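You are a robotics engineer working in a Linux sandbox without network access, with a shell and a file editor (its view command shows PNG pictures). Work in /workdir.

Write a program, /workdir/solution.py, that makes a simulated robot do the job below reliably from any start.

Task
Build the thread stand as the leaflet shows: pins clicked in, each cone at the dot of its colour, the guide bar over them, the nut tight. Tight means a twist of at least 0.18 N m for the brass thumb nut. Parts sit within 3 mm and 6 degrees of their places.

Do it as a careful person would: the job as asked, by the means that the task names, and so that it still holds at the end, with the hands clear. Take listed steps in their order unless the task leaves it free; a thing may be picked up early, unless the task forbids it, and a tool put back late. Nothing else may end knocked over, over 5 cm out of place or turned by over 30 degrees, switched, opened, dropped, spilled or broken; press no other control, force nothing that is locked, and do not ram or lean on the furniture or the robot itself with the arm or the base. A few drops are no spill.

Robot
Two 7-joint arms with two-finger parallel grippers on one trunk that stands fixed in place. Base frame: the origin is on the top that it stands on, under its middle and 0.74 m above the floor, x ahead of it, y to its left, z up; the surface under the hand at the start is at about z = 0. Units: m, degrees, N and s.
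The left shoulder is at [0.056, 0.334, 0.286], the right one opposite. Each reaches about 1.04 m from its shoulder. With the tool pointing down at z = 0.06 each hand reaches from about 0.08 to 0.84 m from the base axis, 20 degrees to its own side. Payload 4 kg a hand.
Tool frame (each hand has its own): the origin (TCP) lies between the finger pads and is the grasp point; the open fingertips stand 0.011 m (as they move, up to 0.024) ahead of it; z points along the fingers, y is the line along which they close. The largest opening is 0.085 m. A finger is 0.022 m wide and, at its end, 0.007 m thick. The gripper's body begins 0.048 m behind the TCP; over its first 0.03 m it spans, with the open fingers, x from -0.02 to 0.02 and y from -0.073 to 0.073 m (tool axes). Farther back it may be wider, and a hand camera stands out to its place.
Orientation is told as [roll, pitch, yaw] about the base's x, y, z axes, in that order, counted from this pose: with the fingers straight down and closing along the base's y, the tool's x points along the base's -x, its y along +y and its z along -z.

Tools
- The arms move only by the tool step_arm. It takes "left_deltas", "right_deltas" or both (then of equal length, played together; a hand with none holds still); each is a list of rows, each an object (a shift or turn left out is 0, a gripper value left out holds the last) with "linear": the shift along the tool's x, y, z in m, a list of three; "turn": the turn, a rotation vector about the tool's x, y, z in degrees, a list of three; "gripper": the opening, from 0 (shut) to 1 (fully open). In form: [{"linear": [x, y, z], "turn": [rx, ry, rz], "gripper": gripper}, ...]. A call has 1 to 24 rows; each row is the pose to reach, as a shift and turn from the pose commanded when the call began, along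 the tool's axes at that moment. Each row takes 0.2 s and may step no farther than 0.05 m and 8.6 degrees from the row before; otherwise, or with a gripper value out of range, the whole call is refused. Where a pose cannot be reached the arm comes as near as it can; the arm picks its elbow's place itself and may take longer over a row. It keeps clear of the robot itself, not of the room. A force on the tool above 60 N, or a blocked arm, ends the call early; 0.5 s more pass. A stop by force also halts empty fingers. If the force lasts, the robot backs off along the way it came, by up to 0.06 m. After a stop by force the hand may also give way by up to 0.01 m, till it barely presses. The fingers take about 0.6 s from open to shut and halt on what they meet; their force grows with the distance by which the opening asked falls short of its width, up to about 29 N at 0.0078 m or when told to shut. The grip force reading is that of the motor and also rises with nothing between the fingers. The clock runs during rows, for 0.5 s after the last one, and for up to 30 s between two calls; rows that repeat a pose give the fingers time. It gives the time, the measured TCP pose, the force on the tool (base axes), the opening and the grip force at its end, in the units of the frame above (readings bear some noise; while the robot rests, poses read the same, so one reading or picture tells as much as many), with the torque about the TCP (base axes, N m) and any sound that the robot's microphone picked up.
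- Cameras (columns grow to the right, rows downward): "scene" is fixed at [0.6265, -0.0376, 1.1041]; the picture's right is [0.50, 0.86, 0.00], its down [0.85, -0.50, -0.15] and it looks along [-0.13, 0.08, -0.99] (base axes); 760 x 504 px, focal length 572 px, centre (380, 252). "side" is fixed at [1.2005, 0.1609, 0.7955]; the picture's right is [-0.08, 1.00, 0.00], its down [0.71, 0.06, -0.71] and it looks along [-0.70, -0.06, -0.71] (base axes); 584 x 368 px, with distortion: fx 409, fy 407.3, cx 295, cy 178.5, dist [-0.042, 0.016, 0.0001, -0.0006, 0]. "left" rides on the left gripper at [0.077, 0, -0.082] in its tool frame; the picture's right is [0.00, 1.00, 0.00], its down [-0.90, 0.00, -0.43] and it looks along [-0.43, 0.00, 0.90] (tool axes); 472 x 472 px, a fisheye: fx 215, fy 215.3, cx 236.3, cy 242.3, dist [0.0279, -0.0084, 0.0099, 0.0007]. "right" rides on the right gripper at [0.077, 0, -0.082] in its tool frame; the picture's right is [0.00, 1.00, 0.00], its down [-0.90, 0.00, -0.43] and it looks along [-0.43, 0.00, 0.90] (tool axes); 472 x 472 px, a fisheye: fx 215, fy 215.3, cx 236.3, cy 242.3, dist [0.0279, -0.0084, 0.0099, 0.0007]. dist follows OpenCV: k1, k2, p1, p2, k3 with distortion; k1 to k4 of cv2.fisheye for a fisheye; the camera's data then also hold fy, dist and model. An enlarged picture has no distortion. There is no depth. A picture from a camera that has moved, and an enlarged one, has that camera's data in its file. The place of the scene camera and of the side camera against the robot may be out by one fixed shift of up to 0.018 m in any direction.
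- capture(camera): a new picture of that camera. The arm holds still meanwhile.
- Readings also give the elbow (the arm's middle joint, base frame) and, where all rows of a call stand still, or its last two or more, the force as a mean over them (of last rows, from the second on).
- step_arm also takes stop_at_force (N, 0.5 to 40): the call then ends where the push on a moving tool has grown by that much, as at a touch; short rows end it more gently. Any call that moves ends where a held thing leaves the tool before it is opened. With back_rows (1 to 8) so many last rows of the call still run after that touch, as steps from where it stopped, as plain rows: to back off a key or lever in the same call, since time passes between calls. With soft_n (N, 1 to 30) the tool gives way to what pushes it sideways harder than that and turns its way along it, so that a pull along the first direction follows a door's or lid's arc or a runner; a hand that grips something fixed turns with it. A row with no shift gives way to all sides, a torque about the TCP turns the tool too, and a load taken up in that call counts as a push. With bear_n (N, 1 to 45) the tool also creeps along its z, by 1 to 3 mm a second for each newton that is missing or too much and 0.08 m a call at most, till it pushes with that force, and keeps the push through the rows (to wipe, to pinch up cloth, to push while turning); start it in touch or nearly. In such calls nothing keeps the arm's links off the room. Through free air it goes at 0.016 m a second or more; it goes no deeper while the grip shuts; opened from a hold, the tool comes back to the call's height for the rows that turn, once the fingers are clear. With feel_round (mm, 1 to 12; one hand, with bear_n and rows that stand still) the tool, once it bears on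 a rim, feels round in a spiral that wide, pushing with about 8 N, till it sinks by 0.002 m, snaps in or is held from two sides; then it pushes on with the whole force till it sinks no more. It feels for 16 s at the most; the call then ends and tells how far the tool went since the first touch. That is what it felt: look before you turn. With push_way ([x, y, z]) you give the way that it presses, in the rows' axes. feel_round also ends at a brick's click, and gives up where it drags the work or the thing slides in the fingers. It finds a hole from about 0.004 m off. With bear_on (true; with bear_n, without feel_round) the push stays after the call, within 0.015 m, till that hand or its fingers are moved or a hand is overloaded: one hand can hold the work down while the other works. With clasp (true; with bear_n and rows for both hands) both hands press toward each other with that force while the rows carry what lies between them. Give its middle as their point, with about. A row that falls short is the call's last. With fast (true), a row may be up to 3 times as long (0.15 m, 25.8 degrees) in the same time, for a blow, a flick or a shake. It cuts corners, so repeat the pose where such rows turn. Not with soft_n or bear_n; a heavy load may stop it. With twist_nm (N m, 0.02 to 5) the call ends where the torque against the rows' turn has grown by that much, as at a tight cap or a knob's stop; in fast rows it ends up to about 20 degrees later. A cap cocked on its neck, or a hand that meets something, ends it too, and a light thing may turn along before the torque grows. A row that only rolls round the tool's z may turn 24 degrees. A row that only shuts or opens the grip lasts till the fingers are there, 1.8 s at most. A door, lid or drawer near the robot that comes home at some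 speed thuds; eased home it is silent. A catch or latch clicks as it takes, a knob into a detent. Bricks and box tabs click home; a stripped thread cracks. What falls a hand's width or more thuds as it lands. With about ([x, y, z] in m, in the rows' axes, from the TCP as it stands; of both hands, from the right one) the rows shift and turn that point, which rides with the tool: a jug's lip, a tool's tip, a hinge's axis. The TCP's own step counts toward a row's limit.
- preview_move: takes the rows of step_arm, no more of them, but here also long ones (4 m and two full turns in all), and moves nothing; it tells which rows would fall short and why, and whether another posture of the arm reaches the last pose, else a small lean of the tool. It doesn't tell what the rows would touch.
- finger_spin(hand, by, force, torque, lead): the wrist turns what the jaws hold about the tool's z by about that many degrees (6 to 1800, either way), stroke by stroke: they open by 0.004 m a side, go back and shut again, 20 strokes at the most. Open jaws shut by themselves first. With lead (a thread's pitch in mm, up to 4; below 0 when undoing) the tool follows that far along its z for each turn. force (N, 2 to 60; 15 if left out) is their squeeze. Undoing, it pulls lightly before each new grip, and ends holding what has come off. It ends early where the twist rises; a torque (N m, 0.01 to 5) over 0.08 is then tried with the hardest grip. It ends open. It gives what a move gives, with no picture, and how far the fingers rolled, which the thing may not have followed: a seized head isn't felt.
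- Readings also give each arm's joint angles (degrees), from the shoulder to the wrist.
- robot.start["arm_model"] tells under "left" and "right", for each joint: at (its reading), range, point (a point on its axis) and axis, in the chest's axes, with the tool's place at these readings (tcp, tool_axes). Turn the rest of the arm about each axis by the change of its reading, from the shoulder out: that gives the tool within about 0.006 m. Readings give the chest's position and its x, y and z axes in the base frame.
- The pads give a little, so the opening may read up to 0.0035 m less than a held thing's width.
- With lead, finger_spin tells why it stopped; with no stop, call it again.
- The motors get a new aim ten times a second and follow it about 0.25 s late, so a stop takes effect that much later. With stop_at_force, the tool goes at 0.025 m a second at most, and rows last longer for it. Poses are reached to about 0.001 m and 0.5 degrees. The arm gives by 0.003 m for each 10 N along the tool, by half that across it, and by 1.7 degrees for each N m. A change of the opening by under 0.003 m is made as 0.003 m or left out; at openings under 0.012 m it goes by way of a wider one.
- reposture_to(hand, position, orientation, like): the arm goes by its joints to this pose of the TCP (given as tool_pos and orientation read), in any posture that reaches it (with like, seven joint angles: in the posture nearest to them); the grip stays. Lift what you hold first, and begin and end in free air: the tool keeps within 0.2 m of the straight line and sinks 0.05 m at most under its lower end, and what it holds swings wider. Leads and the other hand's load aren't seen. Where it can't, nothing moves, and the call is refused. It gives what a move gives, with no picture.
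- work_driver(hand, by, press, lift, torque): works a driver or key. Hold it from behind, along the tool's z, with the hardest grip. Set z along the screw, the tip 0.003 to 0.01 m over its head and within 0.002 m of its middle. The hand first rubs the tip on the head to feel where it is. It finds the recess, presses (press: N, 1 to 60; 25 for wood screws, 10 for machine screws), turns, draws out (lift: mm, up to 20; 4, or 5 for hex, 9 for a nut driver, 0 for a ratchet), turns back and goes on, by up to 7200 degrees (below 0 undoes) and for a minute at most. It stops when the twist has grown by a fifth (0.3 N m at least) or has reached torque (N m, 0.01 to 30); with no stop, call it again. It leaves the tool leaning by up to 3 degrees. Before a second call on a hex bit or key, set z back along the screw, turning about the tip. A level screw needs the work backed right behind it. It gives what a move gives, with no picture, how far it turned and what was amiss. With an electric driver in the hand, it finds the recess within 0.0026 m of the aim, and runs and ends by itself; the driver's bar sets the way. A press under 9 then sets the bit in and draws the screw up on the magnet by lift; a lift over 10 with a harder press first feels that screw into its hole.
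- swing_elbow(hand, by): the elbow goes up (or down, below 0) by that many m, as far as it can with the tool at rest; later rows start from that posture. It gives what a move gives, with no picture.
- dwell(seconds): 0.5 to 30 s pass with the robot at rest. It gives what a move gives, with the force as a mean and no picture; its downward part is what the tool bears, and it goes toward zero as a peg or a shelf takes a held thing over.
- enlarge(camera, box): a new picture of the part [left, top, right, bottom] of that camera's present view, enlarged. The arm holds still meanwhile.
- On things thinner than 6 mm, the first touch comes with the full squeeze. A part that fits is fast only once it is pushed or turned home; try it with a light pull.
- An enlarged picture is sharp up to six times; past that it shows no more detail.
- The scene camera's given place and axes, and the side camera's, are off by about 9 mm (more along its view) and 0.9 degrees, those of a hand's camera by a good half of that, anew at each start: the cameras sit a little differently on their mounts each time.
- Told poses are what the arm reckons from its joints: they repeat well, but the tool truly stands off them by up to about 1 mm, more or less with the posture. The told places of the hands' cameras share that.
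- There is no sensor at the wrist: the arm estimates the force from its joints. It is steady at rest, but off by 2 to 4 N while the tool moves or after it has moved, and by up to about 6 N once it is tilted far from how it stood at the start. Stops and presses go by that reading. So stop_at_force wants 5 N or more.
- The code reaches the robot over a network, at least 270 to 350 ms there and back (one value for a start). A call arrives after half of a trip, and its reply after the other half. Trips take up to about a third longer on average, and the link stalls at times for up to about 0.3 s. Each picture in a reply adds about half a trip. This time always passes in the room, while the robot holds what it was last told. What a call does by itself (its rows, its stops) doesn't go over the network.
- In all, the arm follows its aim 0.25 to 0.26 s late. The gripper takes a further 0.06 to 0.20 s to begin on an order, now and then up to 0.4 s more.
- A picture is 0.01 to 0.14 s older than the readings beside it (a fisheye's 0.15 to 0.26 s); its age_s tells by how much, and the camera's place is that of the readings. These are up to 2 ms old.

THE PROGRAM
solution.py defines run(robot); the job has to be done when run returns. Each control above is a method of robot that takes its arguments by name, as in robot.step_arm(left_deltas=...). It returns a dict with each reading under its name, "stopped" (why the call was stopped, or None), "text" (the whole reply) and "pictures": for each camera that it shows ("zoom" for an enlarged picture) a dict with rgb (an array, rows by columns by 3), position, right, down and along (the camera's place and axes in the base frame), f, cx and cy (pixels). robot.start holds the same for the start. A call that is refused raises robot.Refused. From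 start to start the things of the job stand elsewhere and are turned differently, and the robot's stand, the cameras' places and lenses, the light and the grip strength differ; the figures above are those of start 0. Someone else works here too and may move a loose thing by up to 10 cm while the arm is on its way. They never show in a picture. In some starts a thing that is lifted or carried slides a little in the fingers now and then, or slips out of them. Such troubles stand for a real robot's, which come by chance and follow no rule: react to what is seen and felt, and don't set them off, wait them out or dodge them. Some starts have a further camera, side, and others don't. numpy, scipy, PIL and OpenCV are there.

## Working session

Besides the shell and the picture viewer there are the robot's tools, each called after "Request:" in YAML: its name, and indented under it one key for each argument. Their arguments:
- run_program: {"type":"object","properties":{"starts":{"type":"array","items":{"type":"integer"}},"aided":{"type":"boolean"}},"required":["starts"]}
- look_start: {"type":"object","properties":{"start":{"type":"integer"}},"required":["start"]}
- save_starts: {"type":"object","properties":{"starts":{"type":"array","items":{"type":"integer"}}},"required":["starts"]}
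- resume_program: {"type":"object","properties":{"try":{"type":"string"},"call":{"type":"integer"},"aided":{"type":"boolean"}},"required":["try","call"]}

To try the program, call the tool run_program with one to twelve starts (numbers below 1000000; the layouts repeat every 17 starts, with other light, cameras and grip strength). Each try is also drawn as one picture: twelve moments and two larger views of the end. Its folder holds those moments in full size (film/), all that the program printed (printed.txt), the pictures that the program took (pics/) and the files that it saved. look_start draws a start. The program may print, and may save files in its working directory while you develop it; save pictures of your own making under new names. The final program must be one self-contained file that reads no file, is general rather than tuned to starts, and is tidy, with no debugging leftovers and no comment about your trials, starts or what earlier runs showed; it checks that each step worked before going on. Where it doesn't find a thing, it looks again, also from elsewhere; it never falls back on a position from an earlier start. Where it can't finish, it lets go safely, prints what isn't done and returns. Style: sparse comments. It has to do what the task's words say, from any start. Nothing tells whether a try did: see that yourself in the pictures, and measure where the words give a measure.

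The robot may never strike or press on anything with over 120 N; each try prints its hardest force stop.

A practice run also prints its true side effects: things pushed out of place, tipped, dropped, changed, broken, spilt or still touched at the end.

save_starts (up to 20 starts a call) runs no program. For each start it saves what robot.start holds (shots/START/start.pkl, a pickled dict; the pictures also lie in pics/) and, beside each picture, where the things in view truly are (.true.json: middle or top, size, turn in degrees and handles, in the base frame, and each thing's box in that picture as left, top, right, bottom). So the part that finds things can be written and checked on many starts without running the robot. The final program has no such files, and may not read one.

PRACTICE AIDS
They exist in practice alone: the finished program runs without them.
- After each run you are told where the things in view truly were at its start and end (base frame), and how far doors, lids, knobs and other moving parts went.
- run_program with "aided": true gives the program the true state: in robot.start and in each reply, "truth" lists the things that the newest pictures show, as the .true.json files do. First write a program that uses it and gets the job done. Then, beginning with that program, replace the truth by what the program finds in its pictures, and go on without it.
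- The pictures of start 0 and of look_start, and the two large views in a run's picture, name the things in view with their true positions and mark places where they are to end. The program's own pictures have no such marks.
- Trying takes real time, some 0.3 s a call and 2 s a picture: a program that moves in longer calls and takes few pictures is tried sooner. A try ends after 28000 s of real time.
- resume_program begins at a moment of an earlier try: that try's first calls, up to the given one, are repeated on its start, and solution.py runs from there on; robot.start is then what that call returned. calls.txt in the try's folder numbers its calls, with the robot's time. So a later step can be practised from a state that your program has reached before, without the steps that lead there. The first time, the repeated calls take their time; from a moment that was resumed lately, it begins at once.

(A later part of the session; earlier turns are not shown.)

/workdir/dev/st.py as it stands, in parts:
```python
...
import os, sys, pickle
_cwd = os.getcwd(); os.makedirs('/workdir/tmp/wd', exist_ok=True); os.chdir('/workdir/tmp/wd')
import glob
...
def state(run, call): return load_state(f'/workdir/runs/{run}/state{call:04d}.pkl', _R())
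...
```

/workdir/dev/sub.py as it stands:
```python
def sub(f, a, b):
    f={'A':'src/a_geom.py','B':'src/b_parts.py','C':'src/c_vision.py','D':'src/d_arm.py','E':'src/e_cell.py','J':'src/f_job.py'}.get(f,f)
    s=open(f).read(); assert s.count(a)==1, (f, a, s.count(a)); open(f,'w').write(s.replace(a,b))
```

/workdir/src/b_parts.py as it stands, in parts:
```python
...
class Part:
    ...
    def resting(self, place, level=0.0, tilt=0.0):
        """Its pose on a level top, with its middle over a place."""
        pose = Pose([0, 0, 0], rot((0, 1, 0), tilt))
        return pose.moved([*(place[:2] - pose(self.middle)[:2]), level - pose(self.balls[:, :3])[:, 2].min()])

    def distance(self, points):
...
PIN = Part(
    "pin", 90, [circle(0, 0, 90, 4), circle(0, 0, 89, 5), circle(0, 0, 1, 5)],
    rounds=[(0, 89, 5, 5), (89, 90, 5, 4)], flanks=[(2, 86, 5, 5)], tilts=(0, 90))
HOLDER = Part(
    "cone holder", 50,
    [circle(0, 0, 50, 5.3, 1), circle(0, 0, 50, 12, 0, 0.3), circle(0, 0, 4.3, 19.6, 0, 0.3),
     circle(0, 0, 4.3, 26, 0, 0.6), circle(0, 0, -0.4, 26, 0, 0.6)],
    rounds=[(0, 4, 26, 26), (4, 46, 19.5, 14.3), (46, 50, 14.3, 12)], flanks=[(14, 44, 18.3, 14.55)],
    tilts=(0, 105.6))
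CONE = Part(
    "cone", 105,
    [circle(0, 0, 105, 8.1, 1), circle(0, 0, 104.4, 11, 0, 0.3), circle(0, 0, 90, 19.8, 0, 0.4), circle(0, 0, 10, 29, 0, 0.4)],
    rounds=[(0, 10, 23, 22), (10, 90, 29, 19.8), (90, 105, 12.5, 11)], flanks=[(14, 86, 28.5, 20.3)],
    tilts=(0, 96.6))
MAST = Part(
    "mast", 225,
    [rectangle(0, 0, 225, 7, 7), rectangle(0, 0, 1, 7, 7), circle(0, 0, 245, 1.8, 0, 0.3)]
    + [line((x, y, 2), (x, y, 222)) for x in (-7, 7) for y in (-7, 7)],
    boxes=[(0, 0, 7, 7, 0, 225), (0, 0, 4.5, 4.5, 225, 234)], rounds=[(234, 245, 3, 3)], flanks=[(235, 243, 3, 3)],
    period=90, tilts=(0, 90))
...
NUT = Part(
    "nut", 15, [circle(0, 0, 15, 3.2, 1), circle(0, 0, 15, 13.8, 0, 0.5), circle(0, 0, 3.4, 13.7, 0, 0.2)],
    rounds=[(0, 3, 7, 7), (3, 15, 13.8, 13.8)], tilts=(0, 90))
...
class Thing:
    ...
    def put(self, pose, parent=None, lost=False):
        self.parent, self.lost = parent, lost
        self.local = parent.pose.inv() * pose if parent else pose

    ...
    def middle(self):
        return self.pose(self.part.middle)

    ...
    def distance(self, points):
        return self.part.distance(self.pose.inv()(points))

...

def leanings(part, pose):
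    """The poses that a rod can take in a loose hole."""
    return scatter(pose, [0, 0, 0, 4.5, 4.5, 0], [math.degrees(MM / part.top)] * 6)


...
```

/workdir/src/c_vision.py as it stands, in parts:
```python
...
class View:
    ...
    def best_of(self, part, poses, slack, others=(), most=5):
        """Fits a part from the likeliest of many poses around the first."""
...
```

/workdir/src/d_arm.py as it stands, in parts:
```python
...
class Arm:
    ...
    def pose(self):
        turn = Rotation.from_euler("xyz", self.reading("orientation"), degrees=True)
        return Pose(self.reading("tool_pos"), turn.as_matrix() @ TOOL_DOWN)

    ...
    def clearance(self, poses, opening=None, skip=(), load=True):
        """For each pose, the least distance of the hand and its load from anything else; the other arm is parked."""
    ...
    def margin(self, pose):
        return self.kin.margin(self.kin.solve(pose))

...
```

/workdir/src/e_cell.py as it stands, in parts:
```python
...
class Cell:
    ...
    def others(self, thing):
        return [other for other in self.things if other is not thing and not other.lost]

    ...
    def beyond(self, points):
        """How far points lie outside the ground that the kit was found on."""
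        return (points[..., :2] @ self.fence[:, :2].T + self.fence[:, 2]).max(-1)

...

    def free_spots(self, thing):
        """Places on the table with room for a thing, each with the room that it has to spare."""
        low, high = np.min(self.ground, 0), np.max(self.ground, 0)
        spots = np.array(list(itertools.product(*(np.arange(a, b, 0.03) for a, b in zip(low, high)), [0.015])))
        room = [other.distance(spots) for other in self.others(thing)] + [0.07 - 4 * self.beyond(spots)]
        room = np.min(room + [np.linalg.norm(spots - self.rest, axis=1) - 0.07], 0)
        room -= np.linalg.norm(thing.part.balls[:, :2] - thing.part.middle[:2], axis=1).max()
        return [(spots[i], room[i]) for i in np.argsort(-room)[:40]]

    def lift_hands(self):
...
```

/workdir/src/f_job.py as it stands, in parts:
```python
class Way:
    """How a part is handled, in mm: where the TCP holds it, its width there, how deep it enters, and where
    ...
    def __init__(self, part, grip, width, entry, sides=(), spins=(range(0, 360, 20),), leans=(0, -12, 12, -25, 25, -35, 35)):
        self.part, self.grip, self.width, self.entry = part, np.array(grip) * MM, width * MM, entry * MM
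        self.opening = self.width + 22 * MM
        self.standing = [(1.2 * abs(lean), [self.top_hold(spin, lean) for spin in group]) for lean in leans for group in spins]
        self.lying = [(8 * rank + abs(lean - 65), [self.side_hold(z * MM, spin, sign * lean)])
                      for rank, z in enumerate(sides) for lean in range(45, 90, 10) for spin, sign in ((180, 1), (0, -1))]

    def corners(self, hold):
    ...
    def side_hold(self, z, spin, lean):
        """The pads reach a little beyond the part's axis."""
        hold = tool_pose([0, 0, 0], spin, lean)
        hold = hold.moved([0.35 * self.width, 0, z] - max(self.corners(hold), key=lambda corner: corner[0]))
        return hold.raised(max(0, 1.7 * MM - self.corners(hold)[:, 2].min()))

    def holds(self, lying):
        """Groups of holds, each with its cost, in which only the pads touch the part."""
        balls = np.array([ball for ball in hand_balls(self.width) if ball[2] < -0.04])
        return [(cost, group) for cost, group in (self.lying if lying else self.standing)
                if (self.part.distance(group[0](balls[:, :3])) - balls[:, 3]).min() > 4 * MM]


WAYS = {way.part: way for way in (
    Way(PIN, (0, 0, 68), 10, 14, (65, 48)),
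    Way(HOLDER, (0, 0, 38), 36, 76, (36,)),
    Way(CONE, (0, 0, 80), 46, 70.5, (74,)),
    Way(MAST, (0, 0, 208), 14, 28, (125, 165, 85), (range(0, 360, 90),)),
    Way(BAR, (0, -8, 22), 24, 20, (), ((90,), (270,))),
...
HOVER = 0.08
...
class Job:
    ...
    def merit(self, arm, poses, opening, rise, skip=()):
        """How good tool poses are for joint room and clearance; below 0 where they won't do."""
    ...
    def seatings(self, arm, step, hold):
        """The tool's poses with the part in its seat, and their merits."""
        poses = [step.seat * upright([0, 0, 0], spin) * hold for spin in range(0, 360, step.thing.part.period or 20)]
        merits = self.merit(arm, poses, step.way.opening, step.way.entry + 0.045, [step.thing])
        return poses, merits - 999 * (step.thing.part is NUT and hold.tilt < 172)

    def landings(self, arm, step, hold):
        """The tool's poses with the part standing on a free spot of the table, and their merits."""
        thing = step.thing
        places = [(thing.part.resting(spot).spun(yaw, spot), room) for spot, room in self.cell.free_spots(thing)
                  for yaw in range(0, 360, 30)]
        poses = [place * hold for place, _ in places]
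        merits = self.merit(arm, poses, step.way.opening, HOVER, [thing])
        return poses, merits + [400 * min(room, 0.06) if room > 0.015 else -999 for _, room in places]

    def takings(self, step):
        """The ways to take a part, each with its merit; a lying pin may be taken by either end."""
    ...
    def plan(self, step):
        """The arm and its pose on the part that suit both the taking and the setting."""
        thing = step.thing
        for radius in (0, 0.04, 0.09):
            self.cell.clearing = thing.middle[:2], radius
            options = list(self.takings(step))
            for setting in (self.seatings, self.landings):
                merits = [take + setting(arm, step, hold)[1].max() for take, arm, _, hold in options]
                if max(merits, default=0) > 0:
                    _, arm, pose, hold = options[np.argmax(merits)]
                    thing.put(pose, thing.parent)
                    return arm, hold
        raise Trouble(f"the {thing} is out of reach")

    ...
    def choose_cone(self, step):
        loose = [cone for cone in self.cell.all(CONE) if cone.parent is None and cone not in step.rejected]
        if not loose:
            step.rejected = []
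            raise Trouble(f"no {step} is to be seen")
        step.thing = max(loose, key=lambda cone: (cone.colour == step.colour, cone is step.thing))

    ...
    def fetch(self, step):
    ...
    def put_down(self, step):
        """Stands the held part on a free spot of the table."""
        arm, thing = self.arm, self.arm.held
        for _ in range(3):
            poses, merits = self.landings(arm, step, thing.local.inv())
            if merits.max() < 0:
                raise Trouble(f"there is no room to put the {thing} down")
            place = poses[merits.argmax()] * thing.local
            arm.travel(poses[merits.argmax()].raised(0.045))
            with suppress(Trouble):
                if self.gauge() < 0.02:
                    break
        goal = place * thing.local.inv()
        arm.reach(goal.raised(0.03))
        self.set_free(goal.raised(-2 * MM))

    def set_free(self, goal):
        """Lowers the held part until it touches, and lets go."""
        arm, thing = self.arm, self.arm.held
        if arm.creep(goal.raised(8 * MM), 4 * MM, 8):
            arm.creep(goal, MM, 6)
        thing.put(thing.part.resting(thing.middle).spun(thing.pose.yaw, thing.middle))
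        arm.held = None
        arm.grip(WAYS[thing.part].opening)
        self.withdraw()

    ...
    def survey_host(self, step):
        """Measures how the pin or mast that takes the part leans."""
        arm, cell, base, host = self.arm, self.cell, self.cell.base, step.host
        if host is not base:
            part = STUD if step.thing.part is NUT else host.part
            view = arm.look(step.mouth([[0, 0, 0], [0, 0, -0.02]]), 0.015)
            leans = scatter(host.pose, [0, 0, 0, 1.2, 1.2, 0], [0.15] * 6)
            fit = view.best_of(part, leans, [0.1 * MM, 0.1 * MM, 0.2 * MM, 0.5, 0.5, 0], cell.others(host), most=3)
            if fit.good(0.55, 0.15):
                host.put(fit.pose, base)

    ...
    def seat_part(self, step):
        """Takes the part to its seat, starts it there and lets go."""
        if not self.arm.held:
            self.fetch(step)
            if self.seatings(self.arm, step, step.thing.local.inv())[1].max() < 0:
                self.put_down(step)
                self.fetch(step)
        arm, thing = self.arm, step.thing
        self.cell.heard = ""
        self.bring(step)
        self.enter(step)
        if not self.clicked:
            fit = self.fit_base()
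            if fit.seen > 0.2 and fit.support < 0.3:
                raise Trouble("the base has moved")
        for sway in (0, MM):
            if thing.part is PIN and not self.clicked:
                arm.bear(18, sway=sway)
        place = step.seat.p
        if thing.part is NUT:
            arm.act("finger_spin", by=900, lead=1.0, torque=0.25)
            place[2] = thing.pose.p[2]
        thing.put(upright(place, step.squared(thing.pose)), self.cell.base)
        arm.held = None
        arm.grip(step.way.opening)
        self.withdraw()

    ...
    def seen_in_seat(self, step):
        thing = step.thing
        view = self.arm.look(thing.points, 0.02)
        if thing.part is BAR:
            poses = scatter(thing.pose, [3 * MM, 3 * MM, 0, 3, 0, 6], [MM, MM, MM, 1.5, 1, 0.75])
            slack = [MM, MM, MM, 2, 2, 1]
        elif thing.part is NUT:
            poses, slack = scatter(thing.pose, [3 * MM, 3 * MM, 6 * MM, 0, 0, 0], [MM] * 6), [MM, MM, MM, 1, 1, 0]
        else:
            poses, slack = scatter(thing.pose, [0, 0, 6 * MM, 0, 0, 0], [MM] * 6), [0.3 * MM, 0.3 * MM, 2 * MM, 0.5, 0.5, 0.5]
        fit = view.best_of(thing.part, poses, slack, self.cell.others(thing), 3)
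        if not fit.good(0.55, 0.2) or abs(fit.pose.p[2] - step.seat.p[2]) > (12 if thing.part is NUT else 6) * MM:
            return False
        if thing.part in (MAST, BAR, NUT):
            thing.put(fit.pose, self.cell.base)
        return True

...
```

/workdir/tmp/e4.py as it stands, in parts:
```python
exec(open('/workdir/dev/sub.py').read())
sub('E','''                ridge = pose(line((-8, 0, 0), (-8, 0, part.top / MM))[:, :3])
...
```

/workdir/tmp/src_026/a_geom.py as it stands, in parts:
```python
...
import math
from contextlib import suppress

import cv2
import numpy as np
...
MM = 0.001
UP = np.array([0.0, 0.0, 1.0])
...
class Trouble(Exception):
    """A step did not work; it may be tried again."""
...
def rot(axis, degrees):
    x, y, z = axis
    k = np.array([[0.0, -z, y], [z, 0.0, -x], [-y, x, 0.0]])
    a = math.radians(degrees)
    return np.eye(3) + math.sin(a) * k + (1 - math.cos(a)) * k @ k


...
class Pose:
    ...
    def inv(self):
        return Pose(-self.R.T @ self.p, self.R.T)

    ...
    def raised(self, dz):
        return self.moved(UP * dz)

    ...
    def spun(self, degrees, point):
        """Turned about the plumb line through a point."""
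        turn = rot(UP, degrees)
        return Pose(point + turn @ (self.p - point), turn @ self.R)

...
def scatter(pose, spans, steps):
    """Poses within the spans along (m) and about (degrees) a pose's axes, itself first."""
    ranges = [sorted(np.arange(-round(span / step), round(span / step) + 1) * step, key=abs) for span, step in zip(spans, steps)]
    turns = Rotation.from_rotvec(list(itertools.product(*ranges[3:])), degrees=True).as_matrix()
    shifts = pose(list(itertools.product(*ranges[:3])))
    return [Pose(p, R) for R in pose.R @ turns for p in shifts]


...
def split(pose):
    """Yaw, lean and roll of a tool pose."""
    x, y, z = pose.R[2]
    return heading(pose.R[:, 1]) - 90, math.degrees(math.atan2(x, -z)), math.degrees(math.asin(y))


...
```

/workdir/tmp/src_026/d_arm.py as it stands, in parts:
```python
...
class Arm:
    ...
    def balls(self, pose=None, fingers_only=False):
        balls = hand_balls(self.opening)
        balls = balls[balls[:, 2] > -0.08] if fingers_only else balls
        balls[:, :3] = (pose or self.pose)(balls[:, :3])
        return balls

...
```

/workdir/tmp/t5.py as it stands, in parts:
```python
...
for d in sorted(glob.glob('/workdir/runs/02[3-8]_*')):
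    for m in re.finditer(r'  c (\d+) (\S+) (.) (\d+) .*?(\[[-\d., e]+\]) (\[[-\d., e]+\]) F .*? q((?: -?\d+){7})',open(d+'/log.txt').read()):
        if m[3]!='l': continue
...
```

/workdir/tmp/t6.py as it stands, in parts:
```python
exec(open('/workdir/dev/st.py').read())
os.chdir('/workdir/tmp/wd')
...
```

```bash
cd /workdir && cp -r src tmp/src_029 && cat > tmp/e5.py <<'EOF'
exec(open('/workdir/dev/sub.py').read())
sub('J','''        else:
            poses, slack = scatter(thing.pose, [0, 0, 6 * MM, 0, 0, 0], [MM] * 6), [0.3 * MM, 0.3 * MM, 2 * MM, 0.5, 0.5, 0.5]
''','''        elif thing.part is MAST:
            poses, slack = leanings(MAST, step.seat, 1.5), [0.2 * MM, 0.2 * MM, 0, 0.5, 0.5, 0.5]
        else:
            poses, slack = scatter(thing.pose, [0, 0, 6 * MM, 0, 0, 0], [MM] * 6), [0.3 * MM, 0.3 * MM, 2 * MM, 0.5, 0.5, 0.5]
''')
sub('B','''def leanings(part, pose):
    """The poses that a rod can take in a loose hole."""
    return scatter(pose, [0, 0, 0, 4.5, 4.5, 0], [math.degrees(MM / part.top)] * 6)
''','''def leanings(part, pose, most=4.5):
    """The poses that a rod can take in a loose hole."""
    return scatter(pose, [0, 0, 0, most, most, 0], [math.degrees(0.7 * MM / part.top)] * 6)
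''')
sub('J','''            leans = scatter(host.pose, [0, 0, 0, 1.2, 1.2, 0], [0.15] * 6)
            fit = view.best_of(part, leans, [0.1 * MM, 0.1 * MM, 0.2 * MM, 0.5, 0.5, 0], cell.others(host), most=3)
''','''            fit = view.best_of(part, leanings(MAST, host.pose, 1.3), [0.1 * MM, 0.1 * MM, 0, 0.5, 0.5, 0], cell.others(host), 3)
''')
sub('E','''    def free_spots(self, thing):
        """Places on the table with room for a thing, each with the room that it has to spare."""
        low, high = np.min(self.ground, 0), np.max(self.ground, 0)
        spots = np.array(list(itertools.product(*(np.arange(a, b, 0.03) for a, b in zip(low, high)), [0.015])))
        room = [other.distance(spots) for other in self.others(thing)] + [0.07 - 4 * self.beyond(spots)]
        room = np.min(room + [np.linalg.norm(spots - self.rest, axis=1) - 0.07], 0)
        room -= np.linalg.norm(thing.part.balls[:, :2] - thing.part.middle[:2], axis=1).max()
        return [(spots[i], room[i]) for i in np.argsort(-room)[:40]]
''','''    def free_places(self, thing, tilt):
        """Poses for a thing on the emptiest parts of the table, and the room that each has to spare."""
        def room(points):
            gaps = [other.distance(points) for other in self.others(thing)] + [0.07 - 4 * self.beyond(points)]
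            return np.min(gaps + [np.linalg.norm(points - self.rest, axis=-1) - 0.07], 0)

        low, high = np.min(self.ground, 0), np.max(self.ground, 0)
        spots = np.array(list(itertools.product(*(np.arange(a, b, 0.03) for a, b in zip(low, high)), [0.015])))
        places = [thing.part.resting(spot, 0, tilt).spun(yaw, spot)
                  for spot in spots[np.argsort(-room(spots))[:40]] for yaw in range(0, 360, 30)]
        return places, room(np.array([place(thing.part.balls[::3, :3]) for place in places])).min(1)
''')
sub('J','''    def landings(self, arm, step, hold):
        """The tool's poses with the part standing on a free spot of the table, and their merits."""
        thing = step.thing
        places = [(thing.part.resting(spot).spun(yaw, spot), room) for spot, room in self.cell.free_spots(thing)
                  for yaw in range(0, 360, 30)]
        poses = [place * hold for place, _ in places]
        merits = self.merit(arm, poses, step.way.opening, HOVER, [thing])
        return poses, merits + [400 * min(room, 0.06) if room > 0.015 else -999 for _, room in places]
''','''    def landings(self, arm, step, hold, tilt=0):
        """The tool's poses with the part on a free spot of the table, and their merits.
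        A part is laid down only so that it can be taken again and stood up."""
        places, room = self.cell.free_places(step.thing, tilt)
        merits = np.where(room > 0.015, 400 * np.minimum(room, 0.06), -999)
        for grasp in [hold] + [step.way.handy] * bool(tilt):
            merits += self.merit(arm, [place * grasp for place in places], step.way.opening, HOVER, [step.thing])
        return [place * hold for place in places], merits
''')
sub('J','''            for setting in (self.seatings, self.landings):
''','''            for setting in (self.seatings, *(partial(self.landings, tilt=tilt) for tilt in thing.part.tilts)):
''')
sub('A','''from contextlib import suppress
''','''from contextlib import suppress
from functools import partial
''')
sub('J','''        """Stands the held part on a free spot of the table."""
        arm, thing = self.arm, self.arm.held
        for _ in range(3):
            poses, merits = self.landings(arm, step, thing.local.inv())
            if merits.max() < 0:
                raise Trouble(f"there is no room to put the {thing} down")
''','''        """Stands the held part on a free spot of the table, or else lays it there."""
        arm, thing = self.arm, self.arm.held
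        for _ in range(3):
            for tilt in thing.part.tilts:
                poses, merits = self.landings(arm, step, thing.local.inv(), tilt)
                if merits.max() > 0:
                    break
            else:
                raise Trouble(f"there is no room to put the {thing} down")
''')
sub('J','''        thing.put(thing.part.resting(thing.middle).spun(thing.pose.yaw, thing.middle))
''','''        thing.put(thing.pose)
''')
sub('J','''        if not self.arm.held:
            self.fetch(step)
            if self.seatings(self.arm, step, step.thing.local.inv())[1].max() < 0:
                self.put_down(step)
                self.fetch(step)
''','''        for regrasps in (2, 1, 0):
            if not self.arm.held:
                self.fetch(step)
            if not regrasps or self.seatings(self.arm, step, step.thing.local.inv())[1].max() > 0:
                break
            self.put_down(step)
''')
sub('J','''for lean in range(45, 90, 10) for spin, sign in ((180, 1), (0, -1))]
''','''for lean in range(45, 140, 10) for spin, sign in ((180, 1), (0, -1))]
        self.handy = self.side_hold(sides[0] * MM, 180, 55) if sides else None
''')
sub('J','''    Way(HOLDER, (0, 0, 38), 36, 76, (36,)),
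    Way(CONE, (0, 0, 80), 46, 70.5, (74,)),''','''    Way(HOLDER, (0, 0, 38), 36, 76, (36, 24)),
    Way(CONE, (0, 0, 80), 46, 70.5, (74, 55, 36)),''')
EOF
python3 tmp/e5.py; cat > tmp/mc.py <<'EOF'
exec(open('/workdir/dev/st.py').read())
os.chdir('/workdir/tmp/wd'); import random, collections
rng=np.random.default_rng(int(sys.argv[2]) if len(sys.argv)>2 else 0); part={'h':HOLDER,'c':CONE,'p':PIN,'m':MAST,'n':NUT}[sys.argv[1]]
cases=[]
for d in sorted(glob.glob('/workdir/runs/029_*')):
    run=d.split('/')[-1]
    for m in re.finditer(r'(\d+) \d+s == mount (.*)',open(d+'/log.txt').read()):
        if m[2].endswith(part.name): cases.append((run,int(m[1])))
tally=collections.Counter(); plan0=Job.plan
for i in range(40):
    run,c=cases[rng.integers(len(cases))]; job=state(run,c); step=job.steps[0]; step.way=WAYS[part]; cell=job.cell
    if step.colour: job.choose_cone(step)
    thing=step.thing; home=thing.middle
    while True:
        a=rng.uniform(0,360); spot=home+rot(UP,a)@[rng.uniform(0.02,0.1),0,0]
        thing.put(part.resting(spot,0,part.tilts[-1]).spun(rng.uniform(0,360),spot))
        if min(t.distance(thing.points).min() for t in cell.others(thing))>-1*MM: break
    gap=min(t.distance(thing.points).min() for t in cell.others(thing))
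    t=time.process_time()
    try:
        arm,hold=job.plan(step)
        kind='seat' if job.seatings(arm,step,hold)[1].max()>0 else 'stand' if job.landings(arm,step,hold)[1].max()>0 else 'lay'
        extra=(arm.hand,cell.clearing[1],round(hold.p[2]/MM),round(split(hold)[1]))
    except Trouble:
        kind='none'; T=list(job.takings(step))
        P=[thing.pose*h[0] for _,h in step.way.holds(True)]; arm=cell.arms[0]; G=arm.clearance(P,step.way.opening,[thing],load=False); M=np.array([min(arm.margin(p),arm.margin(p.raised(HOVER))) for p in P])
        extra=(len(T),'gap',round(G[M>3].max()/MM,1) if (M>3).any() else 'far', round(cell.beyond(thing.middle),3))
    tally[kind]+=1
    if kind in('none','lay'): print(run[4:],c,kind,np.round(thing.middle/MM)[:2],round(gap/MM),extra,f'{time.process_time()-t:.0f}s')
print(tally)
EOF
(python3 tmp/mc.py h > tmp/mc_h.txt &  python3 tmp/mc.py c > tmp/mc_c.txt; wait); cat tmp/mc_h.txt tmp/mc_c.txt
```

```text
start31 104 lay [727. 276.] 64 ('left', 0, 36, 115) 18s
start29 111 lay [720. 194.] 36 ('left', 0, 15, -85) 13s
start30 114 lay [270. 188.] 34 ('left', 0, 19, 75) 28s
start25 123 lay [494. 438.] 147 ('left', 0, 15, 85) 13s
start29 158 lay [325. 367.] 81 ('left', 0, 32, -125) 9s
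start26 144 lay [758. 367.] 9 ('left', 0, 36, 115) 5s
start22 146 lay [796. 395.] 68 ('left', 0, 19, -75) 3s
start32 116 none [427. -17.] 13 (0, 'gap', np.float64(-1.8), np.float64(-0.033)) 1s
start30 164 lay [725. 271.] 85 ('left', 0, 41, -105) 12s
start31 128 lay [292. 298.] 21 ('left', 0, 27, -85) 10s
start30 164 lay [652. 274.] 29 ('left', 0, 45, 95) 4s
start24 152 lay [729. 261.] 91 ('left', 0, 15, -85) 14s
start27 129 lay [639. 267.] 1 ('left', 0, 29, 105) 6s
start31 150 lay [845. 424.] 115 ('left', 0, 15, 135) 8s
start32 116 lay [487.   5.] 65 ('left', 0, 29, 105) 23s
start22 146 lay [868. 336.] 123 ('left', 0, 27, 135) 6s
start27 152 none [794. 433.] 51 (0, 'gap', 'far', np.float64(0.021)) 0s
start22 97 lay [483.  29.] 14 ('left', 0, 45, 95) 5s
start31 104 none [793. 239.] 83 (0, 'gap', 'far', np.float64(0.067)) 0s
start25 123 lay [598. 346.] 10 ('left', 0, 27, -85) 6s
start25 123 lay [553. 436.] 118 ('left', 0, 29, -105) 5s
start30 164 lay [641. 238.] 37 ('left', 0, 41, -105) 9s
start30 206 lay [727. 343.] 55 ('left', 0, 36, 115) 9s
start29 111 lay [620. 258.] 30 ('left', 0, 15, -85) 25s
start26 121 lay [578. 112.] 47 ('left', 0, 29, 105) 24s
Counter({'lay': 22, 'seat': 11, 'stand': 4, 'none': 3})
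start29 201 lay [512. 430.] 67 ('left', 0, 69, -75) 48s
start29 178 lay [803. 529.] 192 ('left', 0, 52, 125) 7s
start26 208 lay [611. 269.] 26 ('left', 0, 27, -85) 17s
start26 167 lay [761. 468.] 122 ('left', 0, 31, -75) 6s
start26 208 lay [539. 324.] 23 ('left', 0, 27, 85) 10s
Counter({'seat': 31, 'lay': 5, 'stand': 4})
```

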